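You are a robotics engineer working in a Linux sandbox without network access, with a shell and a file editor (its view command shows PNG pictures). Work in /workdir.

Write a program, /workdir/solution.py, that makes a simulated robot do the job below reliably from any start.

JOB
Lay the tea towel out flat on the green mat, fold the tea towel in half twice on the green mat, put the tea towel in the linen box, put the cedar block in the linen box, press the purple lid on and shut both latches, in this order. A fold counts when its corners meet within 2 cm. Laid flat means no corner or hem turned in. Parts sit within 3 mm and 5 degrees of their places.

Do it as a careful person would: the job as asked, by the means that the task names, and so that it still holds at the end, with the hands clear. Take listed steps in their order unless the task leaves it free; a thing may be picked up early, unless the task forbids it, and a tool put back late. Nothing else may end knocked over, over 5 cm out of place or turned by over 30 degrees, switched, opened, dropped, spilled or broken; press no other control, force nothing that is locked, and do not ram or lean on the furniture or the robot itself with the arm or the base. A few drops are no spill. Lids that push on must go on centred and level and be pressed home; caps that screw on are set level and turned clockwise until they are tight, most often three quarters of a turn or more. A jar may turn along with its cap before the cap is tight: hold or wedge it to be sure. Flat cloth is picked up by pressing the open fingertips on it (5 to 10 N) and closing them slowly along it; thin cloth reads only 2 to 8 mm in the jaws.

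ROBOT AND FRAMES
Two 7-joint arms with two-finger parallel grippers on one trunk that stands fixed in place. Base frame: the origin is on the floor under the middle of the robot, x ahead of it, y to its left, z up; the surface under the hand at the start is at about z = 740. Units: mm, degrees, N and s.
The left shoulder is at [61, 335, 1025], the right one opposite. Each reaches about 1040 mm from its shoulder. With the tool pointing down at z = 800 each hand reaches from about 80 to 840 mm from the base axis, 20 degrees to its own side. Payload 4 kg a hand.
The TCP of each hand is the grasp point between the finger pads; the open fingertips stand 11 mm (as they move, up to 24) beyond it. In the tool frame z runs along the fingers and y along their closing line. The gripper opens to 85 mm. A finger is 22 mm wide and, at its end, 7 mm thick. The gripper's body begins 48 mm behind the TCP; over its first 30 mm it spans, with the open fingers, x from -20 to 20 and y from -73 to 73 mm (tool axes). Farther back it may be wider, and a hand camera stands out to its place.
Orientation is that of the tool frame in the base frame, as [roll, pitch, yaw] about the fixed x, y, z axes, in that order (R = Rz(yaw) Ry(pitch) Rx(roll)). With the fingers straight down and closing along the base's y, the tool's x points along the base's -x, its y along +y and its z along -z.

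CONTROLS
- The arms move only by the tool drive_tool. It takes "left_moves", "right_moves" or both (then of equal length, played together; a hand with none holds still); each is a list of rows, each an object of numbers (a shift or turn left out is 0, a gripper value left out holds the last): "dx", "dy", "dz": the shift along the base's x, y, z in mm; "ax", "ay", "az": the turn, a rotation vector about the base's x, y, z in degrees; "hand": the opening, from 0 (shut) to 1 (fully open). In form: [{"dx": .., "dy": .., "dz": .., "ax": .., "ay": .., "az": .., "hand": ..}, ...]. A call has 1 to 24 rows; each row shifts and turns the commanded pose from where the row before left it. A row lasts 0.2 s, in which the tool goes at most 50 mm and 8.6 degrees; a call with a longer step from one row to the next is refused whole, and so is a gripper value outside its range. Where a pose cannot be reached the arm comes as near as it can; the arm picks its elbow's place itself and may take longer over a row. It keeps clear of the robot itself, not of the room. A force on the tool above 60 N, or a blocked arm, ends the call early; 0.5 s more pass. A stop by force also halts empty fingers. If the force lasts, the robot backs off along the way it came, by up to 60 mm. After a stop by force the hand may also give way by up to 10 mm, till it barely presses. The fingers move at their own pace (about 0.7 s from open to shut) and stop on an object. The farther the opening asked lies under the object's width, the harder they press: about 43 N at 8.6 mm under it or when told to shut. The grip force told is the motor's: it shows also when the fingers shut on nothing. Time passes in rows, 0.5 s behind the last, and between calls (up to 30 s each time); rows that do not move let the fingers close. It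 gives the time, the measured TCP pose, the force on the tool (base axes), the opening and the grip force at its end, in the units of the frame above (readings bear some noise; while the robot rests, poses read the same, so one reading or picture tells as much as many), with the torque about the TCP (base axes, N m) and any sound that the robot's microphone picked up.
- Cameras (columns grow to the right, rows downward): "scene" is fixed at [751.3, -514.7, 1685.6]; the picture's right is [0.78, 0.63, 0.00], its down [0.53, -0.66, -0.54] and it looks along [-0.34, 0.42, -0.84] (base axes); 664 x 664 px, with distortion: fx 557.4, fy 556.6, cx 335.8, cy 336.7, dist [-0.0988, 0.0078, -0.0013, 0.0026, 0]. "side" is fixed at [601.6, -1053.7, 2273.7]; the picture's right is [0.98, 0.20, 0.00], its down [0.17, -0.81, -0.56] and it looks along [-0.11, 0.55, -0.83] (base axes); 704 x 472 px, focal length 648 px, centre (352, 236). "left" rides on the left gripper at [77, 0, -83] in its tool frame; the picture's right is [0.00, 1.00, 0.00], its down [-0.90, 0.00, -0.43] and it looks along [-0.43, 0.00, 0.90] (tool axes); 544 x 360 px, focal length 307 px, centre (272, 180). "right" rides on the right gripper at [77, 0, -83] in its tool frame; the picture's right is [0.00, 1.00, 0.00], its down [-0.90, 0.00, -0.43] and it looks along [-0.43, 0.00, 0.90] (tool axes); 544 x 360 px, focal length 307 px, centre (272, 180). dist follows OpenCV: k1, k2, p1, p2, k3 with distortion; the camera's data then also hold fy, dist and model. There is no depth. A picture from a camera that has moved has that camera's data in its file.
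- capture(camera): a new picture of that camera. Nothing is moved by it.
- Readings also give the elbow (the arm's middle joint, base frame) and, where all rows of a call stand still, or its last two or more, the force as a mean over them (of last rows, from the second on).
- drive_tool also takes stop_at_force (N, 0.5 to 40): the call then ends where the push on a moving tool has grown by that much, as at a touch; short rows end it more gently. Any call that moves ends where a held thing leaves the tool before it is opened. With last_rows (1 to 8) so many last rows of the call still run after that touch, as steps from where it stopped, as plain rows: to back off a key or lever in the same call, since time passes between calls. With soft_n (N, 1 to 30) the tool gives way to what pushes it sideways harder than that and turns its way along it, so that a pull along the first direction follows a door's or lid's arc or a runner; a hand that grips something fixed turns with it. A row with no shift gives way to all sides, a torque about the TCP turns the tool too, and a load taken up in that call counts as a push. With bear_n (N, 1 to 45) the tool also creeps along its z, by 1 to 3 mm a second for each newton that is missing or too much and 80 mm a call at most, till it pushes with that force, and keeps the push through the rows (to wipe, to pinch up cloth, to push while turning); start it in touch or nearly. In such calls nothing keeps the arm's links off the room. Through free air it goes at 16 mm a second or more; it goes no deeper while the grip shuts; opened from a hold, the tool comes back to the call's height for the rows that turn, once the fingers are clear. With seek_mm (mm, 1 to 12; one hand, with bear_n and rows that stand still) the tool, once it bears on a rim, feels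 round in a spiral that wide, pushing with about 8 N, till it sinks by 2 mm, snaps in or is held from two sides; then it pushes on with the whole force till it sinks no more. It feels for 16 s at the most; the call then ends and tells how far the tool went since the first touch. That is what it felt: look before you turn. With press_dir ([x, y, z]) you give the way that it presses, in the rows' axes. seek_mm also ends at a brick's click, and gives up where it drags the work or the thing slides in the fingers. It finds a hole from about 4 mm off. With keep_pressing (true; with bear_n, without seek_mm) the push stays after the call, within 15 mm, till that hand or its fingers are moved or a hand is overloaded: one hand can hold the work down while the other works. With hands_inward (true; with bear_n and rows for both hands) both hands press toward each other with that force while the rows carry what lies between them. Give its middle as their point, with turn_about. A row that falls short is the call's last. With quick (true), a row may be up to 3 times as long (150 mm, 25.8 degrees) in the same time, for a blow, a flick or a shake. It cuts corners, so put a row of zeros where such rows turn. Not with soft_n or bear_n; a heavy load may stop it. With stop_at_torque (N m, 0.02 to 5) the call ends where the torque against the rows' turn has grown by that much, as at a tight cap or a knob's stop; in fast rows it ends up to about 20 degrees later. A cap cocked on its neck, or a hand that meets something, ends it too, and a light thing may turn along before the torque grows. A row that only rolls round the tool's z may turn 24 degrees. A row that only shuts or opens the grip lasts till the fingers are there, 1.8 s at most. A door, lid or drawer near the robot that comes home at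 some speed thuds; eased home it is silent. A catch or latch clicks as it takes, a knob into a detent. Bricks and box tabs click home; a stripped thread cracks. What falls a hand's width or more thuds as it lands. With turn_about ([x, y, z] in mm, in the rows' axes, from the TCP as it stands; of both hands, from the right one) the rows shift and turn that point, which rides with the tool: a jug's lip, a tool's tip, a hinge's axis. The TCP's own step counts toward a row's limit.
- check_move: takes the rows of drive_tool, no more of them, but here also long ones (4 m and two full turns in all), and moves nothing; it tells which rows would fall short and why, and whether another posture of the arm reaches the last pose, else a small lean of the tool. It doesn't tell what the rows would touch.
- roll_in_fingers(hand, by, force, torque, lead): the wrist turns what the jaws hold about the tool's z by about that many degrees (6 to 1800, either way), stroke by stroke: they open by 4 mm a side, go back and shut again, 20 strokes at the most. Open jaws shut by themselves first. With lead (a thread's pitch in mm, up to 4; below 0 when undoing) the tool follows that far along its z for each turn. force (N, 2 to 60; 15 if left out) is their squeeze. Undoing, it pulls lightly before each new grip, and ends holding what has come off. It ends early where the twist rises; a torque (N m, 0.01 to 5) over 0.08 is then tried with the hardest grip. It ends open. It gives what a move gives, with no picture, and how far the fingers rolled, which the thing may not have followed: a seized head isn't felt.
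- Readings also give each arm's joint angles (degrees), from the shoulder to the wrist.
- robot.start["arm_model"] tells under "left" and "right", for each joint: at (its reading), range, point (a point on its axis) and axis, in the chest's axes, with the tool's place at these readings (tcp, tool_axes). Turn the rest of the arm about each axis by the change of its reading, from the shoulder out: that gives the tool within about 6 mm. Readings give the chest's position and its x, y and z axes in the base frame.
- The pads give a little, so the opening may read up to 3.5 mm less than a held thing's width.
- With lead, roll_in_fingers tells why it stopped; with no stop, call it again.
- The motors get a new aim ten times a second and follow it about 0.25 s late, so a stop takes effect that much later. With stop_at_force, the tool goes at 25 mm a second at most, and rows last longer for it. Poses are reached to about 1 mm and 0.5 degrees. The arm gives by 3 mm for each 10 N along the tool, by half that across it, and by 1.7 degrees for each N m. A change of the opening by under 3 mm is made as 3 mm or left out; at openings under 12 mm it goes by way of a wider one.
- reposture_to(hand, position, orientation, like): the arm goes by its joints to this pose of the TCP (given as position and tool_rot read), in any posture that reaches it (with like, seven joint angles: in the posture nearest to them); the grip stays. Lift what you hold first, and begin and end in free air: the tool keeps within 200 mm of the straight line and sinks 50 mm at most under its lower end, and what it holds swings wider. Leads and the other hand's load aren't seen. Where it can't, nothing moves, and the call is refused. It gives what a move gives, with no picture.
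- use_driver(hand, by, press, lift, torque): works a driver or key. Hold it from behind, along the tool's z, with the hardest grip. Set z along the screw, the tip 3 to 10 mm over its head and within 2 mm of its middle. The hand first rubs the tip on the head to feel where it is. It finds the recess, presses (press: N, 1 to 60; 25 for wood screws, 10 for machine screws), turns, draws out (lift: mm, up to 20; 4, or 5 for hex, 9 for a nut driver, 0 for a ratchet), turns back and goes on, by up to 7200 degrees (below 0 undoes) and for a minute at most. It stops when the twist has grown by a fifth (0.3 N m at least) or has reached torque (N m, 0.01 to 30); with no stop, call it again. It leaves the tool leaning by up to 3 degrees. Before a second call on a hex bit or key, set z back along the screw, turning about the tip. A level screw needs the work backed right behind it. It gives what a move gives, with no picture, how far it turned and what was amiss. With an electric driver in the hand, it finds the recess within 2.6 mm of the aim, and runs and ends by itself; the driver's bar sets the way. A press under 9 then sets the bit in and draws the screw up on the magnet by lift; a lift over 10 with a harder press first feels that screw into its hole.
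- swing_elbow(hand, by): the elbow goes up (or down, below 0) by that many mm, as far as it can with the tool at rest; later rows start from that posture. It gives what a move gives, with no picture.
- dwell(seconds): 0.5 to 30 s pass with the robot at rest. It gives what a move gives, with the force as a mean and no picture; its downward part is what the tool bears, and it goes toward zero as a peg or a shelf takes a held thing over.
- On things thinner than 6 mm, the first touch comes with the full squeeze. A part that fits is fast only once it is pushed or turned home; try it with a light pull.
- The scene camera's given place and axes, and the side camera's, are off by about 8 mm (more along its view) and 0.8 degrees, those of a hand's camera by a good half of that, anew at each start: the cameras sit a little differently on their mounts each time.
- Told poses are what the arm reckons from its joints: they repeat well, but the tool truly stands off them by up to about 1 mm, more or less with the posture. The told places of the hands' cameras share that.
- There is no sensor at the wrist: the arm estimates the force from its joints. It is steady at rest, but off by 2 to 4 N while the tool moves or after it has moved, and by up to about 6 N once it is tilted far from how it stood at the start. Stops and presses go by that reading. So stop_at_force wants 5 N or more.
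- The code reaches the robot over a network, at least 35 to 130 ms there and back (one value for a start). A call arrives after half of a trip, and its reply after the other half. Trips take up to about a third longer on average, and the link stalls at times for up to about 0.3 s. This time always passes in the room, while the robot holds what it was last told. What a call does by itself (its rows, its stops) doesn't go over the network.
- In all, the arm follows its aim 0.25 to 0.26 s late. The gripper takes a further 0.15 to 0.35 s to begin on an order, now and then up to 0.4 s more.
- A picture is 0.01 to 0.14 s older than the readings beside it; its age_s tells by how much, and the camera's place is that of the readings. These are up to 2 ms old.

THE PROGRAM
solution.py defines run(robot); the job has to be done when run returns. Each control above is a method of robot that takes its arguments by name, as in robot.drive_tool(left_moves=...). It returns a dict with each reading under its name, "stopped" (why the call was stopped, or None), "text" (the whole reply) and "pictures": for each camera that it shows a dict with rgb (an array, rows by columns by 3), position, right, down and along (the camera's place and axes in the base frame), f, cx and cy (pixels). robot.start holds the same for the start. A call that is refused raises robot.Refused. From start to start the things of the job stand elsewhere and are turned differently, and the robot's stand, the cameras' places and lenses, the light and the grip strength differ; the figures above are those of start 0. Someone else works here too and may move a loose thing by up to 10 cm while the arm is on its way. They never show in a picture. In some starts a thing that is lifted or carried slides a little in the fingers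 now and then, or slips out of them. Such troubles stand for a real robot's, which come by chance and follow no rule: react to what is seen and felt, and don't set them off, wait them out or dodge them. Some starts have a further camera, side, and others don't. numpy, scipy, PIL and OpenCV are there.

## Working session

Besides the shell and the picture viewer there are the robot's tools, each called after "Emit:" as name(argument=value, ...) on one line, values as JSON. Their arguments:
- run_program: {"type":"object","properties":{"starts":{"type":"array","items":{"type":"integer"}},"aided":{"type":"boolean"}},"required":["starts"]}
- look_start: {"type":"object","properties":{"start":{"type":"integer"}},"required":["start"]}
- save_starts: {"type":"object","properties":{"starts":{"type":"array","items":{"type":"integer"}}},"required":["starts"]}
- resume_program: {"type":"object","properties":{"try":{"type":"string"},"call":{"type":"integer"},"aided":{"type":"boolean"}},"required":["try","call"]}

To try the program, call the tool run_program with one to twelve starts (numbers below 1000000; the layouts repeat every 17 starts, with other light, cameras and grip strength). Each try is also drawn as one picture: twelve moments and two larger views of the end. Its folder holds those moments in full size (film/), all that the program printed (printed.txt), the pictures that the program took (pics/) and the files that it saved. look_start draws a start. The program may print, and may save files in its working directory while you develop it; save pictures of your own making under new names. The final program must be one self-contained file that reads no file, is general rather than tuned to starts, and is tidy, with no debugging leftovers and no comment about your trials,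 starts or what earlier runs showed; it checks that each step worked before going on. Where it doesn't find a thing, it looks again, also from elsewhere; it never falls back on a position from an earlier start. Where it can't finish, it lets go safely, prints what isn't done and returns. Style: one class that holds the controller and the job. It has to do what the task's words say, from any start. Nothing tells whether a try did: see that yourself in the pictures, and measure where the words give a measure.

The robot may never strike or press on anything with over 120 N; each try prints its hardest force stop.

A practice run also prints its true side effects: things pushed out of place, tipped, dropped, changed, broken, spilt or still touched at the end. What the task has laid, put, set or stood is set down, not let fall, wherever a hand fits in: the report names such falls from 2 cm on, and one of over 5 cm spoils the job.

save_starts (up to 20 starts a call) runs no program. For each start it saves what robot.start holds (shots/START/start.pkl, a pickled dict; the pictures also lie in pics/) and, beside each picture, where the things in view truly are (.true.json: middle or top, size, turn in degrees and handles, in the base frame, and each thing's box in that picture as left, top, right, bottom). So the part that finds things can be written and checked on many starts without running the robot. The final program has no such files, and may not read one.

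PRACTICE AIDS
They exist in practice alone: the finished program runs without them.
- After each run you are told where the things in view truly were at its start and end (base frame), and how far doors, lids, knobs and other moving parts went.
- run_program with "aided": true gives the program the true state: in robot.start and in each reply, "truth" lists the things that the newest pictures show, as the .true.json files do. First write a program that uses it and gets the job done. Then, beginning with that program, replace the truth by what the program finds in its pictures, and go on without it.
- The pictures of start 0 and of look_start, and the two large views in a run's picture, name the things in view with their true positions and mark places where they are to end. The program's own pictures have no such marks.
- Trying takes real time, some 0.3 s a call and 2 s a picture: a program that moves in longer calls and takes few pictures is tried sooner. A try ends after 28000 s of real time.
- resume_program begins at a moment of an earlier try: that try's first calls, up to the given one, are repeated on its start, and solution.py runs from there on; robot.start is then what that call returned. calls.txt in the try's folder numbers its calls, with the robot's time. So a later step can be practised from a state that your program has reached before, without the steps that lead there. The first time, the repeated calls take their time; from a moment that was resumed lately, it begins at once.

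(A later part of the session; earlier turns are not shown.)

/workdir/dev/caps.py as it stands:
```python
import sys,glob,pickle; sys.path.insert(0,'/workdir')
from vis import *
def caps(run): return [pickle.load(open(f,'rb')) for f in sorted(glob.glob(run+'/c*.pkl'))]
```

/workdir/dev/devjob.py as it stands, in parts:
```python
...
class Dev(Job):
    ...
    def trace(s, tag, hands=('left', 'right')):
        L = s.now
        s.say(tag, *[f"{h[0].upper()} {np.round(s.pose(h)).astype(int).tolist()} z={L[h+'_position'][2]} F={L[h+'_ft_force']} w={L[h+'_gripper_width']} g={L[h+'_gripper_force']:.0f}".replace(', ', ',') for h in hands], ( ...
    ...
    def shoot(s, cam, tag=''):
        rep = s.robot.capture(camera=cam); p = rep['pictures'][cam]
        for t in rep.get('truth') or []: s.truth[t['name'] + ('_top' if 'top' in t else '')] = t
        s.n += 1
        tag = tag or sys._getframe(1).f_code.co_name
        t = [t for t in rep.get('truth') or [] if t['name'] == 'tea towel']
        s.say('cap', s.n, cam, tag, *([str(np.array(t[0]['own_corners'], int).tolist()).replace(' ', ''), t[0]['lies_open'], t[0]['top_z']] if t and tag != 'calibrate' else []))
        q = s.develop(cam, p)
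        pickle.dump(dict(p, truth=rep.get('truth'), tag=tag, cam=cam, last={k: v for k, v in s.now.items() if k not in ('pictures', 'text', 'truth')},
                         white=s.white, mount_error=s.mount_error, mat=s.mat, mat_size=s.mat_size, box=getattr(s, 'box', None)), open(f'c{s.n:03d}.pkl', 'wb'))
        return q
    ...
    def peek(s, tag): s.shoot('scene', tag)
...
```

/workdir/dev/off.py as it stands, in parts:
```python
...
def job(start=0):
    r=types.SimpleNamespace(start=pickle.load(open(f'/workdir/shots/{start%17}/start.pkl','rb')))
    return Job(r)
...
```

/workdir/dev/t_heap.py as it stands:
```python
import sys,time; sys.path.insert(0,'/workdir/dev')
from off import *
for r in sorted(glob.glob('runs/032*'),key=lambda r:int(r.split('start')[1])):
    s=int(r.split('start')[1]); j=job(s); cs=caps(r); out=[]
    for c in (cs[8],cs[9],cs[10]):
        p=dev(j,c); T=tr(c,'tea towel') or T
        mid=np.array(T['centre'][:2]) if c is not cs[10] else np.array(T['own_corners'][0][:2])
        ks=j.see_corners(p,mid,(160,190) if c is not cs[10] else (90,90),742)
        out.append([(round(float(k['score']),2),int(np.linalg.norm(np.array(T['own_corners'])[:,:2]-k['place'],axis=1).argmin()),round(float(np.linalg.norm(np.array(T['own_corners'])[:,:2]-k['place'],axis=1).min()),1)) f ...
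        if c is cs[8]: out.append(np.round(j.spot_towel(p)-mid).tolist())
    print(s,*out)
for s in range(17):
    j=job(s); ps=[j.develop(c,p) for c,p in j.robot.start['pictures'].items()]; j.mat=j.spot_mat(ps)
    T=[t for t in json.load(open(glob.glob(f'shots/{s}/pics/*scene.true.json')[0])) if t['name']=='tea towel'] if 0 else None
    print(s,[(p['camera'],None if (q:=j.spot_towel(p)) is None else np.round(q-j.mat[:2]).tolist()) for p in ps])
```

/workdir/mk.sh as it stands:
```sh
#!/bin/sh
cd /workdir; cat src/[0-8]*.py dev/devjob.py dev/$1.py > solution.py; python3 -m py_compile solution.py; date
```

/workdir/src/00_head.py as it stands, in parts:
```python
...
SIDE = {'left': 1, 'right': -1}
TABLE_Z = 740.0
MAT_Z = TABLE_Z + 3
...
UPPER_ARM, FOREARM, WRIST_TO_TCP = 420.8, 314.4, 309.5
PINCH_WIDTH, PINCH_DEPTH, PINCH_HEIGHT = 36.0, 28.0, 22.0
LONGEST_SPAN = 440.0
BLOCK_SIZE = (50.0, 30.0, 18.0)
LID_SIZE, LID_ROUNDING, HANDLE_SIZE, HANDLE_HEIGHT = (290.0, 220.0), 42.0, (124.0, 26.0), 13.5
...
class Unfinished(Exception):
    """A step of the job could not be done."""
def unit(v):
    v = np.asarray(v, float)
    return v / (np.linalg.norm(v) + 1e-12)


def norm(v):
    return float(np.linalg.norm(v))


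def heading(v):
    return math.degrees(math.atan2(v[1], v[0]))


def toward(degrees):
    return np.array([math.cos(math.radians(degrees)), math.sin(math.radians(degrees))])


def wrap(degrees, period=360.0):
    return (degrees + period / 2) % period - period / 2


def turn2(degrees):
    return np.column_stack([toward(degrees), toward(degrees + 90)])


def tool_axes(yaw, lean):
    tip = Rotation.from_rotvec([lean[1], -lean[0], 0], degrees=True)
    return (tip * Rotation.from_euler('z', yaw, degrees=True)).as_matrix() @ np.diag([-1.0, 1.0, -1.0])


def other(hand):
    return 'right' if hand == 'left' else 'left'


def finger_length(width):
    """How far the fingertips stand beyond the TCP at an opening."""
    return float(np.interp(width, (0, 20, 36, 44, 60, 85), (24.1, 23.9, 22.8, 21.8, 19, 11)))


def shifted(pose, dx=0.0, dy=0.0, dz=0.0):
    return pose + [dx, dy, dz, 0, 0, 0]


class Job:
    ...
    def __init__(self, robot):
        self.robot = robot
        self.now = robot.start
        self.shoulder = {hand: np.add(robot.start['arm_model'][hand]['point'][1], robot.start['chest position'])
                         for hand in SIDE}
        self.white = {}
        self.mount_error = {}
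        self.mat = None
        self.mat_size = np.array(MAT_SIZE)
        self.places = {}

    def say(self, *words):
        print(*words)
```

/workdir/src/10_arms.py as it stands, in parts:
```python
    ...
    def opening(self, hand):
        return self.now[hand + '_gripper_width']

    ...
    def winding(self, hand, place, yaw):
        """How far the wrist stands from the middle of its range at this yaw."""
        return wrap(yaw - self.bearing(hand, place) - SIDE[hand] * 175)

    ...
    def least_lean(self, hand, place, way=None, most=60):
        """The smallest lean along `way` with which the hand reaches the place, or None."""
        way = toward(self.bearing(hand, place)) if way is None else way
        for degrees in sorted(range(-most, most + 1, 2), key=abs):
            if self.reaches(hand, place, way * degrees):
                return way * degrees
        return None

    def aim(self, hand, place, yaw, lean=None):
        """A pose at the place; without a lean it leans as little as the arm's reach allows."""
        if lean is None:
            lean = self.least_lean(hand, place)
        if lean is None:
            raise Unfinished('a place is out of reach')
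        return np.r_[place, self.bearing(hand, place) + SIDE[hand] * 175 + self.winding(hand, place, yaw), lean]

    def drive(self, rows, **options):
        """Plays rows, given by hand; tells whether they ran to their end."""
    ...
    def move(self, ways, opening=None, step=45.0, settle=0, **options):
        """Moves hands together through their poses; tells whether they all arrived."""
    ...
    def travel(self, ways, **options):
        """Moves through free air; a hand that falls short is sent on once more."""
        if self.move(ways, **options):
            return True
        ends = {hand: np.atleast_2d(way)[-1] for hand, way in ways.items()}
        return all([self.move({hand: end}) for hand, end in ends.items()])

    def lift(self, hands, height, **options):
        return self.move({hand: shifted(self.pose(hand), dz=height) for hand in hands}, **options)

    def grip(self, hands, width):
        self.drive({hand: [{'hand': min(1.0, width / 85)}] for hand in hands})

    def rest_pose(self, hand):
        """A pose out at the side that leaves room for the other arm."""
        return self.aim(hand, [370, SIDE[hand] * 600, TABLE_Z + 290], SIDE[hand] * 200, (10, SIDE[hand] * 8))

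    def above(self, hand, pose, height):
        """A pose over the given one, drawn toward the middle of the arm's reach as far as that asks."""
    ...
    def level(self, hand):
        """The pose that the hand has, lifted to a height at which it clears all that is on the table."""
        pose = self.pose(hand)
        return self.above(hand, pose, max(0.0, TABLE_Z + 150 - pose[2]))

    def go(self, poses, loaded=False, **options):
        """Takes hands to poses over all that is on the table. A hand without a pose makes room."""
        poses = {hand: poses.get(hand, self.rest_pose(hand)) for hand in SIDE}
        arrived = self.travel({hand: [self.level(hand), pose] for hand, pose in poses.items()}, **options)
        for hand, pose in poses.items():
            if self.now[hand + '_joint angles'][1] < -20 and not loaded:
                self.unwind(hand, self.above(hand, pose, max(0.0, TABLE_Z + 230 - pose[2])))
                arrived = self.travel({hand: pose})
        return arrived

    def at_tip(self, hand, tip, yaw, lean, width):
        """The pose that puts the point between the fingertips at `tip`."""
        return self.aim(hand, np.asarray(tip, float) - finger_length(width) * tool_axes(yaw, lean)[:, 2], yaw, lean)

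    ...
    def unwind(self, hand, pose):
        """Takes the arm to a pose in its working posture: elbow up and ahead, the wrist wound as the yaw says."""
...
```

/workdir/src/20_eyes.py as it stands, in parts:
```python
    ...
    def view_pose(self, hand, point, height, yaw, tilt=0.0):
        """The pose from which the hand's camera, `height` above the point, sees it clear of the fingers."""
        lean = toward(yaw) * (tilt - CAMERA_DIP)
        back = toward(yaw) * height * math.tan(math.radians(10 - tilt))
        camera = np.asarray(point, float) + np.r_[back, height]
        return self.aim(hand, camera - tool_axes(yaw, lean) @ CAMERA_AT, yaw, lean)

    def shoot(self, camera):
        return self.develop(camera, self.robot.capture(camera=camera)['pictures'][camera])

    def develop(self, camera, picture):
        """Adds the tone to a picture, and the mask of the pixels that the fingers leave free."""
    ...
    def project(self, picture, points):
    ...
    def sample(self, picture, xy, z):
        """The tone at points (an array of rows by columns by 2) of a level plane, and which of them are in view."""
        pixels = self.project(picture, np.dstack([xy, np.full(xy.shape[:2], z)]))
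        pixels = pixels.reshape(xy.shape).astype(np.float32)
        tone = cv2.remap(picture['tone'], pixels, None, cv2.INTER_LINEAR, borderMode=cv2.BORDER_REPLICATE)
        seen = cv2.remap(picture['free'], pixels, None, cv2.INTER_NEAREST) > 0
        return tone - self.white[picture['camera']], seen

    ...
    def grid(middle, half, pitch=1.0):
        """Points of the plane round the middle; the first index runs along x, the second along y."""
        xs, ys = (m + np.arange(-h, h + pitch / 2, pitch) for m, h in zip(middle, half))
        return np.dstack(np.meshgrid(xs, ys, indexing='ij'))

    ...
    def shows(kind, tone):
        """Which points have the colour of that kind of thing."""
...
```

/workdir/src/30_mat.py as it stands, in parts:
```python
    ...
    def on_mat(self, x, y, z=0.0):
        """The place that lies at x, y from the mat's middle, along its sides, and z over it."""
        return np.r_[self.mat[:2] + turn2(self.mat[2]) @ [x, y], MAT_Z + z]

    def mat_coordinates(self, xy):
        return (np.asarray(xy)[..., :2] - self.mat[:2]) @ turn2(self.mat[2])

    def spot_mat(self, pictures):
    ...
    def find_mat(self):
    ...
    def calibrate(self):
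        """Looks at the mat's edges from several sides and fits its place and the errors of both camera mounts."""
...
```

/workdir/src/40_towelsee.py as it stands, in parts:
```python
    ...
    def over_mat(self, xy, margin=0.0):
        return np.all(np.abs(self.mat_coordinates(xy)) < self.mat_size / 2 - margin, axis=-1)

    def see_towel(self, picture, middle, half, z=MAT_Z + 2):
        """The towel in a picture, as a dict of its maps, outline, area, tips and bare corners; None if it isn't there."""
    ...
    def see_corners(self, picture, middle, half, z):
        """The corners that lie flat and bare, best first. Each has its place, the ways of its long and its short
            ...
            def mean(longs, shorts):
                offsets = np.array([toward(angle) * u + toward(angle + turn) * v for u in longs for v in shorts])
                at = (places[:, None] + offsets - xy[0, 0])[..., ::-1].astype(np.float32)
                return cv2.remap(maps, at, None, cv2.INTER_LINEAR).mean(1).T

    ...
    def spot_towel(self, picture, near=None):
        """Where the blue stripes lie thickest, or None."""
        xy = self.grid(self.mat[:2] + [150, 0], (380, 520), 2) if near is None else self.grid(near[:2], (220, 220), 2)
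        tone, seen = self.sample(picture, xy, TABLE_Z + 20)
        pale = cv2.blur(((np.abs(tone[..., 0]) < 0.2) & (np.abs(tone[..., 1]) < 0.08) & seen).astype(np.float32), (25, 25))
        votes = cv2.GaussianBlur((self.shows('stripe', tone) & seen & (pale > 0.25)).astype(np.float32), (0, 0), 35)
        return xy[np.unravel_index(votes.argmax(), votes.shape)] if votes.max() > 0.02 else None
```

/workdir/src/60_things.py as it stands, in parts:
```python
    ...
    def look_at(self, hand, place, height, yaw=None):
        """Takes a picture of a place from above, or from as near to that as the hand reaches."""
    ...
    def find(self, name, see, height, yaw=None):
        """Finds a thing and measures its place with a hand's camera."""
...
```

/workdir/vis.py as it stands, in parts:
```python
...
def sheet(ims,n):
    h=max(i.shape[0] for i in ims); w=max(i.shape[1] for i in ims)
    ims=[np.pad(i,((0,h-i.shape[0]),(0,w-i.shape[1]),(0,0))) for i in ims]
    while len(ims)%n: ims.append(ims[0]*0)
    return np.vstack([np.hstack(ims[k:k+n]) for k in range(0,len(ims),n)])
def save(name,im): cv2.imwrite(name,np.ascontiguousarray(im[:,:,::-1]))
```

```bash
cd /workdir && cat > src/50_cloth.py <<'EOF'
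    # ---------------------------------------------------------------- handling cloth

    def plan_pinch(self, hand, xy, closing, swing=0.0, slants=(0, 15, -15, 30, -30)):
        """The pose at which the open fingertips stand round xy and close along the heading `closing`, with room in
        the wrist to turn on by `swing`, or None. It leans only across that line, so that both fingers touch."""
        z = (MAT_Z if self.over_mat(xy) else TABLE_Z) + 2
        plans = []
        for slant, quarter in itertools.product(slants, (90, -90)):
            yaw = closing + slant + quarter
            wound = max(abs(self.winding(hand, xy, yaw) + turn) for turn in (0, swing))
            lean = self.least_lean(hand, np.r_[xy, z + 30], toward(yaw), 24)
            if lean is not None and wound < 160:
                tip = np.r_[xy + unit(lean) * min(6, norm(lean)), z + 0.19 * norm(lean)]
                plans.append((abs(slant) + norm(lean) + 0.05 * wound, self.at_tip(hand, tip, yaw, lean, PINCH_WIDTH)))
        return min(plans, key=lambda plan: plan[0])[1] if plans else None

    def plan_corner(self, hand, corner, goal, across=False):
        """The pose that pinches a corner along its long edge, or else along its short one, and the yaw with which
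        the hand then has the long edge run along the heading `goal`; None if the hand can't do that."""
        swing = wrap(goal - heading(corner['long']))
        for first, second, depth in [('long', 'short', 27), ('short', 'long', 23)][::-1 if across else 1]:
            xy = corner['place'] + corner[first] * depth + corner[second] * 12
            pose = self.plan_pinch(hand, xy, heading(corner[first]), swing)
            if pose is not None:
                return pose, pose[3] + swing
        return None

    def plan_tip(self, hand, tip, goal):
        """The same for a bunched tip, taken between the fingers; `goal` is the heading for the way into the cloth."""
        swing = wrap(goal - heading(tip['inward']))
        pose = self.plan_pinch(hand, tip['place'] + tip['inward'] * 24, heading(tip['inward']) + 90, swing)
        return None if pose is None else (pose, pose[3] + swing)

    def hover(self, poses):
        """Takes the hands, opened for a pinch, over their poses."""
        self.send({hand: self.above(hand, pose, 105) for hand, pose in poses.items()}, opening=PINCH_WIDTH)

    def corner_again(self, hand, corner, within=40):
        """The same corner as the hand's camera sees it now, or None."""
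        found = self.see_corners(self.shoot(hand), corner['place'], (within + 60,) * 2, MAT_Z + 2 * self.over_mat(corner['place']))
        alike = [new for new in found if norm(new['place'] - corner['place']) < within
                 and min(new['long'] @ corner['long'], new['short'] @ corner['short']) > 0.7]
        return alike[0] if alike else None

    def press(self, hands, force, rows=7):
        self.drive({hand: [{}] * rows for hand in hands}, bear_n=force, press_dir=[0, 0, -1])

    def pinch(self, poses):
        """Presses the open fingertips on the cloth and shuts them slowly along it; tells whether all hands hold it."""
        self.move({hand: shifted(pose, dz=6) for hand, pose in poses.items()}, opening=PINCH_WIDTH, step=25)
        self.press(poses, 7)
        widths = [*np.arange(PINCH_WIDTH, 12, -6), 0]
        rows = [{'dx': 0.3 * (-1) ** k, 'dz': finger_length(b) - finger_length(a), 'hand': float(b / 85)}
                for k, (a, b) in enumerate(zip(widths, widths[1:]))]
        self.drive({hand: rows + [{}] * 3 for hand in poses})
        self.trace('pinched', poses)
        return all(map(self.holds_cloth, poses))

    def holds_cloth(self, hand):
        return 0.6 < self.opening(hand) < 16

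    def span(self):
        return norm(self.pose('left')[:2] - self.pose('right')[:2])

    def draw_taut(self, longest):
        """Moves the hands apart till the cloth between them pulls, and returns their span."""
        way = unit(self.pose('left')[:2] - self.pose('right')[:2]) * max(1.0, longest - self.span()) / 2
        self.move({hand: shifted(self.pose(hand), *(side * way)) for hand, side in SIDE.items()}, step=4, stop_at_force=4)
        self.trace('taut')
        return self.span()

    def holding(self, hand, tip, yaw):
        """The pose that has the shut fingertips at `tip`, with the wrist wound to that yaw."""
        lean = self.least_lean(hand, shifted(np.r_[tip, 0, 0, 0], dz=24)[:3])
        if lean is None:
            raise Unfinished('a place is out of reach')
        return np.r_[tip - finger_length(0) * tool_axes(yaw, lean)[:, 2], yaw, lean]

    def carry(self, yaws, line, course, step=35):
        """Moves the hands that hold cloth through the stations of a course. A station is x, y, z on the mat;
        the left fingertips stand off it by half of `line`, the right ones by as much the other way."""
        ways = {hand: [self.holding(hand, self.on_mat(*(np.array([x, y]) + SIDE[hand] * np.asarray(line) / 2), z), yaw)
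                       for x, y, z in course] for hand, yaw in yaws.items()}
        self.move(ways, step=step)
        return all(map(self.holds_cloth, yaws)) and self.travel({hand: way[-1] for hand, way in ways.items()})

    def release(self, hands, width=24):
        self.grip(hands, width)
        self.move({hand: self.above(hand, self.pose(hand), 90) for hand in hands}, step=25)

    def put_down(self):
        """Sets down on the mat whatever cloth the hands hold, and takes them away."""
        hands = [hand for hand in SIDE if self.holds_cloth(hand)]
        self.say('put down', hands)
        if len(hands) == 1 and self.pose(hands[0])[2] > MAT_Z + 70:
            hand, side = hands[0], SIDE[hands[0]]
            self.send({other(hand): self.rest_pose(other(hand))})
            self.carry({hand: self.pose(hand)[3]}, (0, 0), [(0, -side * 60, self.pose(hand)[2] - MAT_Z - 24), (0, side * 150, 25)])
        elif hands:
            self.travel({hand: shifted(self.pose(hand), dz=min(0.0, MAT_Z + 50 - self.pose(hand)[2])) for hand in hands})
        self.release(hands or list(SIDE), PINCH_WIDTH)

EOF
cat > src/52_spread.py <<'EOF'
    # ---------------------------------------------------------------- laying the towel out

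    def spread_towel(self):
        """Works on the towel till it is seen to lie flat on the mat, and returns its corners."""
        pulls = 0
        for attempt in range(12):
            towel = self.look_at_mat() if attempt else None
            frame = towel and self.towel_frame(towel)
            self.say('state', attempt, towel and (towel['area'] / np.prod(TOWEL_SIZE) * 100, len(towel['corners'])), frame and frame['slack'])
            if towel is None or towel['area'] < 12000:
                self.fetch_towel(attempt)
            elif frame and frame['slack'].max() < (9, 13, 18)[pulls]:
                return frame
            elif frame and pulls < 2:
                self.pull_corners(frame)
                pulls += 1
            else:
                pulls = 0
                if not self.lay_by_edge(towel):
                    self.unfurl_from(towel['corners'], towel['tips'], attempt)
        raise Unfinished('the tea towel is not laid flat')

    def look_at_mat(self):
        self.go({'left': self.view_pose('left', self.on_mat(-15, 0), 460, 180)}, opening=0)
        return self.see_towel(self.shoot('left'), self.mat[:2], (230, 290))

    def fetch_towel(self, attempt):
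        """Finds the heap and starts on it."""
        heap = self.find('tea towel', self.spot_towel, 400, 180)
        corners = self.see_corners(self.last_picture, heap, (190, 210), TABLE_Z + 2)
        if not corners:
            corners = self.see_corners(self.look_at('left', heap + [0, 90], 280, 150), heap, (190, 210), TABLE_Z + 2)
        corners.sort(key=lambda corner: -corner['score'] - corner['place'][1] / 500)
        self.say('heap', heap, [(np.round(c['place']).tolist(), round(float(c['score']), 2)) for c in corners])
        tips = [dict(place=heap + toward(way) * 55, inward=-toward(way)) for way in (180, 135)]
        self.unfurl_from(corners, tips, attempt)

    def unfurl_from(self, corners, tips, attempt):
        """Takes the towel by the first of the corners, or else of the tips, that a hand can reach, and unfurls it."""
        for end in corners + tips:
            first = 'left' if self.mat_coordinates(end['place'])[1] > -90 else 'right'
            for hand in (first, other(first)):
                along = self.mat[2] - SIDE[hand] * 90
                if 'long' in end:
                    plan = self.plan_corner(hand, end, along, across=attempt % 3 == 2)
                    if plan is None:
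                        continue
                    self.send({other(hand): self.rest_pose(other(hand))})
                    self.hover({hand: plan[0]})
                    corner = self.corner_again(hand, end, 130)
                    plan = corner and self.plan_corner(hand, corner, along, across=attempt % 3 == 2)
                    self.say('corner', end['place'], heading(end['long']), corner and corner['place'], plan and plan[0])
                    if not plan:
                        break
                    twist = np.sign(wrap(heading(corner['short']) - heading(corner['long'])))
                else:
                    plan, twist = self.plan_tip(hand, end, along + 35), 1
                    if plan is None:
                        continue
                    self.send({other(hand): self.rest_pose(other(hand))})
                self.hover({hand: plan[0]})
                if not (self.pinch({hand: plan[0]}) and self.unfurl(hand, plan[1], twist)):
                    self.put_down()
                return

    def unfurl(self, hand, yaw, twist):
        """With one corner in the hand, the other hand takes the opposite corner from the end of the towel's train.
        Laid down by that diagonal, the towel shows the corner at the end of the long edge, and is laid flat by that
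        edge. `twist` is 1 where the corner's short edge runs to the left of its long one, else -1."""
        side, helper = SIDE[hand], other(hand)
        along, trail = self.mat[2] - side * 90, side * twist
        yaws = {hand: yaw - 35 * twist}
        self.move({hand: self.above(hand, self.pose(hand), 140)}, step=25)
        train = [(60, -side * 60, 420), (20, -side * 150, 500), (20, -side * 115, 470), (20, side * 280, 190)]
        if not (self.holds_cloth(hand) and self.carry(yaws, (0, 0), train)):
            return False
        self.trace('train')

        towel = self.look_beside(helper, self.on_mat(20, -side * 50))
        if towel is None:
            return False
        cloth = towel['xy'][towel['cloth']]
        end = cloth[np.argmax(cloth @ toward(along))]
        near, far = (cloth[np.linalg.norm(cloth - end, axis=1) < reach].mean(0) for reach in (35, 70))
        inward = unit(far - end)
        plan = self.plan_tip(helper, dict(place=near - inward * 22, inward=inward), along + 180)
        if plan is None:
            return False
        self.hover({helper: plan[0]})
        if not self.pinch({helper: plan[0]}):
            return False
        yaws[helper] = plan[1]
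        if not self.carry(yaws, (0, min(self.span(), 380)), [(20, 70 * side, 230), (trail * -150, 20, 290)]):
            return False
        line = (0, self.draw_taut(440) - 6)
        self.peek('diagonal')
        if not self.carry(yaws, line, [(trail * x, 20, z) for x, z in ((-170, 270), (-145, 225), (-40, 145), (70, 65), (135, 25))]):
            return False
        self.release([helper], PINCH_WIDTH)

        expected = self.on_mat(trail * -95, 20 - side * (290 - line[1] / 2))
        towel = self.look_beside(helper, expected)
        ends = [] if towel is None else [corner for corner in towel['corners'] if corner['long'] @ toward(along) < -0.4] + towel['tips']
        ends = [end for end in ends if 320 < norm(end['place'] - self.pose(hand)[:2]) < 395 and norm(end['place'] - expected[:2]) < 130]
        self.say('ends', expected, [(np.round(e['place']).tolist(), 'long' in e) for e in ends])
        plan = self.plan_end(helper, ends[0], along + 180, trail) if ends else None
        if plan is None:
            return False
        self.hover({helper: plan[0]})
        return self.pinch({helper: plan[0]}) and self.lay_flat({hand: yaw, helper: plan[1]}, trail)

    def look_beside(self, hand, place):
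        """Looks at the mat round a place while the other hand goes on holding the towel."""
        self.send({hand: self.view_pose(hand, np.r_[place[:2], MAT_Z], 300, SIDE[hand] * 180)}, opening={hand: 0})
        return self.see_towel(self.shoot(hand), place[:2], (170, 230))

    def plan_end(self, hand, end, goal, trail):
        """Plans the pinch of a corner or a tip at the end of a long edge, which is to run along the heading `goal`."""
        if 'long' in end:
            return self.plan_corner(hand, end, goal)
        return self.plan_tip(hand, end, goal + 45 * trail * SIDE[hand])

    def lay_by_edge(self, towel):
        """Takes the towel by both ends of a long edge and lays it anew; tells whether it found such an edge."""
        pairs = []
        for left, right in itertools.permutations(towel['corners'] + towel['tips'], 2):
            line = right['place'] - left['place']
            clean = [(end, unit(line) * side) for end, side in ((left, 1), (right, -1)) if 'long' in end]
            if (clean and 310 < norm(line) < 415 and abs(wrap(heading(line) - self.mat[2] + 90)) < 60
                    and all(end['long'] @ way > 0.85 for end, way in clean)):
                inside = sum(end['short'] for end, _ in clean)
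                score = len(clean) + min(left['score'], right['score'], 1) / 2 + norm(inside) + norm(line) / 200
                pairs.append((score, dict(left=left, right=right), np.sign(inside @ toward(heading(line) + 90))))
        for _, ends, trail in sorted(pairs, key=lambda pair: -pair[0]):
            plans = {hand: self.plan_end(hand, end, self.mat[2] - SIDE[hand] * 90, trail) for hand, end in ends.items()}
            if all(plans.values()):
                self.say('edge', [(np.round(e['place']).tolist(), 'long' in e) for e in ends.values()], trail)
                self.hover({hand: plan[0] for hand, plan in plans.items()})
                for hand, end in ends.items():
                    corner = 'long' in end and self.corner_again(hand, end)
                    plans[hand] = corner and self.plan_corner(hand, corner, self.mat[2] - SIDE[hand] * 90) or plans[hand]
                if not (self.pinch({hand: plan[0] for hand, plan in plans.items()})
                        and self.lay_flat({hand: plan[1] for hand, plan in plans.items()}, trail)):
                    self.put_down()
                return True
        return False

    def lay_flat(self, yaws, trail):
        """Lifts the towel by the long edge that the hands hold and drags it down across the mat, so that it trails
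        toward the far side (trail 1) or the near one (-1). The pinches are drawn flat as the fingers open."""
        self.move({hand: self.above(hand, self.pose(hand), 70) for hand in SIDE}, step=25)
        if not self.carry(yaws, (0, min(self.span() - 10, 290)), [(trail * 60, 0, 320), (trail * 150, 0, 320)]):
            return False
        span = self.draw_taut(350) - 6
        self.peek('edge')
        course = [(trail * x, 0, z) for x, z in ((195, 300), (172, 266), (50, 168), (-72, 64), (-124, 20))]
        if not (self.carry(yaws, (0, span), course) and self.carry(yaws, (0, span - 16), [(trail * -126, 0, 4)], step=5)):
            return False
        self.press(SIDE, 4, 3)
        steps = [(0.02, 14), (4, 20), (3.5, 26), (3.5, 32), (3.5, 38), (3.5, 44), (3.5, 50), (3.5, 50), (2, 50)]
        self.drive({hand: [{'dy': side * dy, 'hand': width / 85} for dy, width in steps] for hand, side in SIDE.items()})
        self.lift(SIDE, 70, step=25)
        return True

    def towel_frame(self, towel):
        """For a towel that lies open on the mat with no corner or hem turned in: its corners (near left, far left,
        far right, near right), where they would lie with no wrinkle, and how far each falls short of that."""
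        if len(towel['corners']) < 4 or towel['area'] < 0.86 * np.prod(TOWEL_SIZE):
            return None
        places = np.array([corner['place'] for corner in towel['corners'][:4]])
        signs = np.array([[-1, 1], [1, 1], [1, -1], [-1, -1]])
        places = places[np.argmax((places - places.mean(0)) @ signs.T, axis=0)]
        angle = heading((signs[:, :1] * places).sum(0) + turn2(-90) @ (signs[:, 1:] * places).sum(0))
        ideal = signs * TOWEL_SIZE[::-1] / 2 @ turn2(angle).T
        outward = signs @ turn2(angle).T / math.sqrt(2)
        ideal += places.mean(0)
        dent = max(cv2.pointPolygonTest(places.astype(np.float32), tuple(map(float, point)), True)
                   for point in towel['outline'][~towel['hidden']][::4])
        self.say('frame', np.round(places).tolist(), 'angle', angle, 'dent', dent)
        if dent > 14 or not self.over_mat(places, -6).all() or np.linalg.norm(ideal - places, axis=1).max() > 45:
            return None
        return dict(places=places, ideal=ideal, outward=outward, angle=angle, slack=((ideal - places) * outward).sum(1))

    def pull_corners(self, frame):
        """Draws wrinkles out: the shut fingertips press on a corner and slide it outward."""
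        for pair in ((1, 2), (0, 3)):
            pulls = {hand: k for hand, k in zip(SIDE, pair) if frame['slack'][k] > 5}
            poses = {hand: self.holding(hand, np.r_[frame['places'][k] - frame['outward'][k] * 11, MAT_Z + 9], SIDE[hand] * 180)
                     for hand, k in pulls.items()}
            if pulls:
                self.send({hand: self.above(hand, pose, 60) for hand, pose in poses.items()}, opening=0)
                self.move(poses, step=25)
                self.press(poses, 5)
                shifts = {hand: (frame['ideal'][k] + frame['outward'][k] * 3 - frame['places'][k]) / 5 for hand, k in pulls.items()}
                self.drive({hand: [{'dx': float(dx), 'dy': float(dy)}] * 5 + [{}] for hand, (dx, dy) in shifts.items()})
                self.lift(poses, 60, step=30)

EOF
rm src/50_towel.py
python3 - <<'EOF'
s=open('/workdir/src/00_head.py').read()
s=s.replace("PINCH_WIDTH, PINCH_DEPTH, PINCH_HEIGHT = 36.0, 28.0, 22.0\nLONGEST_SPAN = 440.0\n","TOWEL_SIZE, PINCH_WIDTH = np.array([392.0, 275.0]), 44.0\n")
s=s.replace("        self.places = {}\n","        self.places = {}\n        self.first_pictures = []\n        self.last_picture = None\n")
open('/workdir/src/00_head.py','w').write(s)
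s=open('/workdir/src/10_arms.py').read()
old=s[s.index("    def go(self"):s.index("    def at_tip")]
new='''    def send(self, poses, loaded=False, **options):
        """Takes hands to poses over all that is on the table."""
        arrived = self.travel({hand: [self.level(hand), pose] for hand, pose in poses.items()}, **options)
        for hand, pose in poses.items():
            if self.now[hand + '_joint angles'][1] < -20 and not loaded:
                self.unwind(hand, self.above(hand, pose, max(0.0, TABLE_Z + 230 - pose[2])))
                arrived = self.travel({hand: pose})
        return arrived

    def go(self, poses, **options):
        """Sends hands to poses; a hand without a pose makes room."""
        return self.send({hand: poses.get(hand, self.rest_pose(hand)) for hand in SIDE}, **options)

'''
s=s.replace(old,new); open('/workdir/src/10_arms.py','w').write(s)
s=open('/workdir/src/20_eyes.py').read()
s=s.replace("""        return self.develop(camera, self.robot.capture(camera=camera)['pictures'][camera])
""","""        self.last_picture = self.develop(camera, self.robot.capture(camera=camera)['pictures'][camera])
        return self.last_picture
""")
open('/workdir/src/20_eyes.py','w').write(s)
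s=open('/workdir/dev/devjob.py').read()
s=s.replace("q = s.develop(cam, p)\n","q = s.develop(cam, p)\n        if cam in SIDE: s.last_picture = q\n")
open('/workdir/dev/devjob.py','w').write(s)
EOF
grep -n "go(.*loaded\|go({[^}]*}, True" src/*.py; python3 dev/t_heap.py
```

```text
src/70_pack.py:65:            if self.go({hand: shifted(put, dz=110)}, loaded=True) and self.opening(hand) > width / 2:
17 [(0.37, 0, 1.1), (0.23, 3, 59.0), (0.21, 0, 32.0)] [28.0, 15.0] [(0.37, 3, 58.6), (0.35, 0, 1.8), (0.21, 1, 58.5)] [(0.57, 0, 1.6), (0.29, 0, 45.5)]
18 [(0.35, 0, 1.8), (0.23, 1, 67.7), (0.21, 3, 21.0)] [7.0, 25.0] [(0.31, 0, 1.0)] [(0.43, 0, 2.2)]
20 [(0.34, 0, 2.5)] [-6.0, -8.0] [(0.31, 0, 0.7), (0.24, 3, 37.3), (0.21, 3, 75.8)] [(0.44, 0, 1.8)]
22 [(0.32, 0, 2.5), (0.27, 3, 75.3), (0.23, 3, 20.7)] [22.0, 38.0] [(0.31, 0, 3.6), (0.25, 2, 15.9), (0.23, 2, 101.1), (0.23, 1, 50.0)] [(0.46, 0, 1.5), (0.25, 3, 62.4)]
23 [(0.4, 0, 1.6), (0.24, 2, 67.7), (0.24, 1, 65.1), (0.22, 1, 41.3), (0.21, 0, 35.2)] [17.0, 9.0] [(0.39, 3, 65.3), (0.3, 0, 1.4), (0.27, 0, 78.1)] [(0.5, 0, 1.5)]
28 [(0.36, 0, 1.4), (0.25, 1, 69.9), (0.23, 1, 36.7)] [21.0, 18.0] [(0.33, 0, 3.4), (0.23, 3, 0.7), (0.22, 1, 70.5), (0.2, 3, 87.9)] [(0.57, 0, 1.0), (0.21, 0, 37.4)]
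30 [(0.39, 0, 1.0), (0.3, 3, 66.3), (0.28, 3, 22.7), (0.21, 3, 48.6)] [4.0, -11.0] [(0.34, 0, 1.0), (0.24, 3, 67.5)] [(0.5, 0, 1.6), (0.21, 3, 16.9)]
0 [('scene', [252.0, -520.0]), ('right', [222.0, -520.0]), ('left', None), ('side', [334.0, -520.0])]
1 [('scene', [530.0, -520.0]), ('right', None), ('left', None), ('side', [232.0, -100.0])]
2 [('scene', [252.0, -520.0]), ('right', [260.0, -100.0]), ('left', None), ('side', [328.0, -520.0])]
3 [('scene', [262.0, -520.0]), ('right', [224.0, -520.0]), ('left', None), ('side', [320.0, -520.0])]
4 [('scene', [346.0, -520.0]), ('right', [230.0, -520.0]), ('left', None), ('side', [320.0, -38.0])]
5 [('scene', [232.0, -520.0]), ('right', [288.0, -124.0]), ('left', None), ('side', [320.0, -520.0])]
6 [('scene', [266.0, -520.0]), ('right', [244.0, -520.0]), ('left', [324.0, -8.0]), ('side', [312.0, -520.0])]
7 [('scene', [306.0, -520.0]), ('right', [234.0, -520.0]), ('left', None), ('side', [338.0, -22.0])]
8 [('scene', [238.0, -520.0]), ('right', [298.0, -68.0]), ('left', None), ('side', [324.0, -14.0])]
9 [('scene', [300.0, -520.0]), ('right', [208.0, -520.0]), ('left', None), ('side', [290.0, -520.0])]
10 [('scene', [294.0, -520.0]), ('right', [246.0, -520.0]), ('left', [280.0, -58.0]), ('side', [366.0, -520.0])]
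11 [('scene', [348.0, 10.0]), ('right', None), ('left', [324.0, 50.0]), ('side', [352.0, -520.0])]
12 [('scene', [332.0, -520.0]), ('right', [250.0, -520.0]), ('left', [274.0, 70.0]), ('side', [352.0, -520.0])]
13 [('scene', [328.0, -520.0]), ('right', [268.0, -520.0]), ('left', None), ('side', [374.0, -520.0])]
14 [('scene', [330.0, -520.0]), ('right', [314.0, -64.0]), ('left', [272.0, 56.0]), ('side', [262.0, -520.0])]
15 [('scene', [270.0, -520.0]), ('right', [246.0, -520.0]), ('left', None), ('side', [322.0, -520.0])]
16 [('scene', [346.0, -520.0]), ('right', [208.0, -520.0]), ('left', None), ('side', [284.0, 38.0])]
```

```bash
cd /workdir && cat > dev/t_h2.py <<'EOF'
import sys,time; sys.path.insert(0,'/workdir/dev')
from off import *
ims=[]
for s in (0,1,9):
    j=job(s); ps=[j.develop(c,p) for c,p in j.robot.start['pictures'].items()]; j.mat=j.spot_mat(ps)
    p=ps[0]; xy=j.grid(j.mat[:2]+[150,-100],(380,600),2.5)
    uv=j.project(p,np.dstack([xy,np.full(xy.shape[:2],760)])).reshape(xy.shape).astype(np.float32)
    im=cv2.remap(p['rgb'],uv,None,cv2.INTER_LINEAR); tone,seen=j.sample(p,xy,760); m=im.copy(); m[j.shows('stripe',tone)&seen]=(255,0,0); ims+=[im]
    ims.append(m)
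save('v/a.png',sheet(ims[::2]+ims[1::2],3))
EOF
python3 dev/t_h2.py
```

```text
(no output)
```

View /workdir/v/a.png

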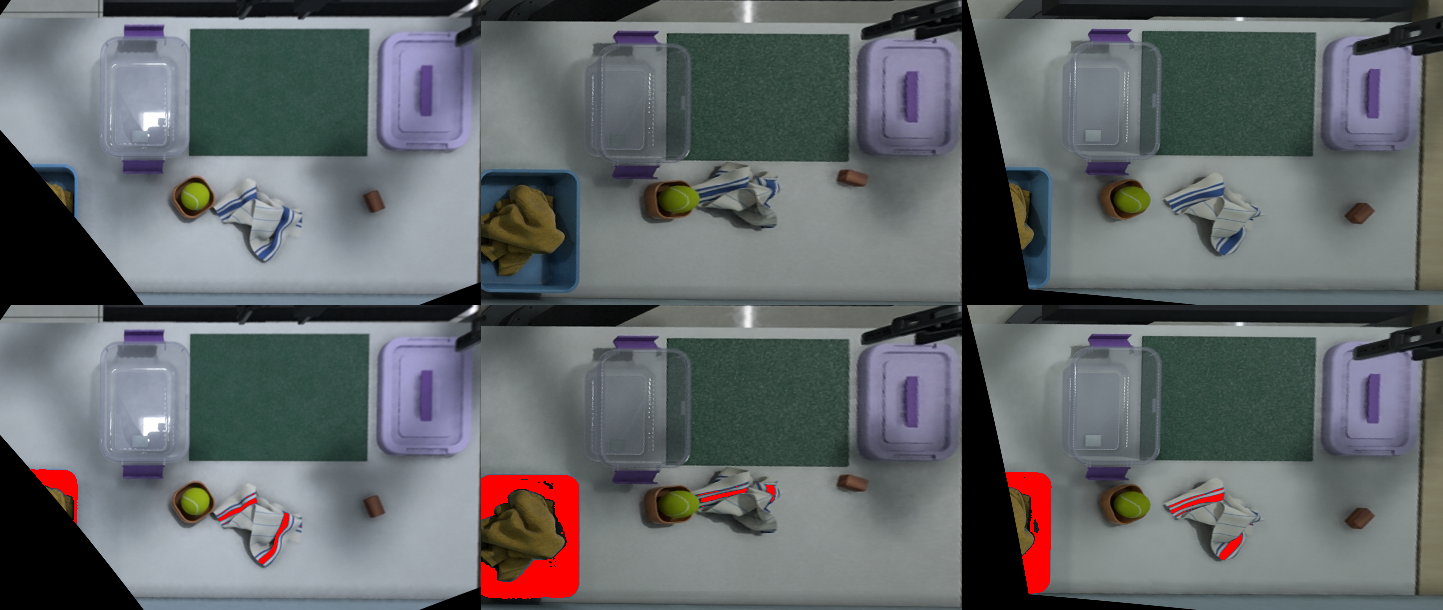

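```bash
cd /workdir && python3 - <<'EOF'
s=open('src/40_towelsee.py').read()
old=s[s.index("        pale = cv2.blur("):s.index("        return xy[np.unravel")]
new='''        pale = (np.abs(tone[..., 0]) < 0.2) & (np.abs(tone[..., 1]) < 0.08) & (tone[..., 2] > -1) & seen
        between = ndimage.binary_closing(pale, np.ones((5, 5)), iterations=6)
        votes = cv2.GaussianBlur((self.shows('stripe', tone) & between).astype(np.float32), (0, 0), 35)
'''
s=s.replace(old,new).replace("votes.max() > 0.02","votes.max() > 0.012")
open('src/40_towelsee.py','w').write(s)
EOF
python3 dev/t_heap.py | tail -n 17
cat > dev/e40.py <<'EOF'
def run(robot):
    s = Dev(robot)
    try:
        s.find_mat(); s.calibrate()
        s.say('ST', repr({'white': {k: np.round(v, 3).tolist() for k, v in s.white.items()}, 'mount_error': {k: np.round(v, 3).tolist() for k, v in s.mount_error.items()}, 'mat': np.round(s.mat, 2).tolist(), 'mat_size': np.round(s.mat_size, 2).tolist()}))
        s.fetch_towel(0)
        t = s.look_at_mat(); s.say('area', t and t['area'] / np.prod(TOWEL_SIZE) * 100, t and len(t['corners']), t and s.towel_frame(t))
    except Exception:
        import traceback; s.say(traceback.format_exc())
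EOF
./mk.sh e40
```

```text
0 [('scene', [334.0, -32.0]), ('right', [314.0, -82.0]), ('left', [320.0, 10.0]), ('side', [348.0, -36.0])]
1 [('scene', [242.0, -82.0]), ('right', [234.0, -120.0]), ('left', None), ('side', [232.0, -100.0])]
2 [('scene', [270.0, -88.0]), ('right', [260.0, -100.0]), ('left', None), ('side', [266.0, -114.0])]
3 [('scene', [330.0, -98.0]), ('right', None), ('left', None), ('side', [314.0, -92.0])]
4 [('scene', [354.0, 90.0]), ('right', [326.0, -50.0]), ('left', [356.0, 98.0]), ('side', [320.0, -38.0])]
5 [('scene', [280.0, -136.0]), ('right', [288.0, -126.0]), ('left', None), ('side', [276.0, 12.0])]
6 [('scene', [302.0, -6.0]), ('right', None), ('left', [324.0, -8.0]), ('side', [338.0, -22.0])]
7 [('scene', [290.0, 8.0]), ('right', [316.0, -80.0]), ('left', None), ('side', [338.0, -22.0])]
8 [('scene', [270.0, 66.0]), ('right', [300.0, -72.0]), ('left', None), ('side', [324.0, -14.0])]
9 [('scene', [278.0, -94.0]), ('right', [262.0, -82.0]), ('left', [264.0, -112.0]), ('side', [410.0, -520.0])]
10 [('scene', [318.0, 24.0]), ('right', [276.0, 68.0]), ('left', [280.0, -58.0]), ('side', [258.0, 64.0])]
11 [('scene', [348.0, 10.0]), ('right', None), ('left', [326.0, 52.0]), ('side', [370.0, 32.0])]
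12 [('scene', [246.0, 52.0]), ('right', [266.0, 68.0]), ('left', [274.0, 70.0]), ('side', [258.0, 46.0])]
13 [('scene', [240.0, -38.0]), ('right', [266.0, -76.0]), ('left', None), ('side', [278.0, -44.0])]
14 [('scene', [296.0, 30.0]), ('right', [314.0, -64.0]), ('left', [270.0, 58.0]), ('side', [338.0, -74.0])]
15 [('scene', [342.0, -46.0]), ('right', None), ('left', None), ('side', [336.0, 12.0])]
16 [('scene', [278.0, 24.0]), ('right', None), ('left', None), ('side', [284.0, 38.0])]
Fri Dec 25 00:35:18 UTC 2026
```

```bash
cd /workdir && python3 - <<'EOF'
s=open('src/40_towelsee.py').read()
old=s[s.index("        votes = cv2.GaussianBlur((self.shows('stripe', tone) & between)"):]
new='''        stripes = self.shows('stripe', tone) & between
        votes = cv2.GaussianBlur(stripes.astype(np.float32), (0, 0), 35)
        if votes.max() < 0.012:
            return None
        points = xy[stripes & (np.linalg.norm(xy - xy[np.unravel_index(votes.argmax(), votes.shape)], axis=-1) < 210)]
        return np.percentile(points, [5, 95], axis=0).mean(0)

'''
s=s.replace(old,new).replace('"""Where the blue stripes lie thickest, or None."""','"""The middle of the blue stripes that lie between pale cloth, or None."""')
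open('src/40_towelsee.py','w').write(s)
EOF
python3 dev/t_heap.py | cut -c1-100 | sed -n '1,3p;8,11p'; ./mk.sh e40
```

```text
17 [(0.37, 0, 1.1), (0.23, 3, 59.0), (0.21, 0, 32.0)] [25.0, -1.0] [(0.37, 3, 58.6), (0.35, 0, 1.8),
18 [(0.35, 0, 1.8), (0.23, 1, 67.7), (0.21, 3, 21.0)] [22.0, 0.0] [(0.31, 0, 1.0)] [(0.43, 0, 2.2)]
20 [(0.34, 0, 2.5)] [15.0, 0.0] [(0.31, 0, 0.7), (0.24, 3, 37.3), (0.21, 3, 75.8)] [(0.44, 0, 1.8)]
0 [('scene', [334.0, -62.0]), ('right', [353.0, -76.0]), ('left', [335.0, 26.0]), ('side', [340.0, -
1 [('scene', [240.0, -58.0]), ('right', [224.0, -127.0]), ('left', None), ('side', [241.0, -95.0])]
2 [('scene', [279.0, -73.0]), ('right', [270.0, -79.0]), ('left', None), ('side', [278.0, -76.0])]
3 [('scene', [332.0, -100.0]), ('right', None), ('left', None), ('side', [313.0, -62.0])]
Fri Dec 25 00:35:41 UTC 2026
```

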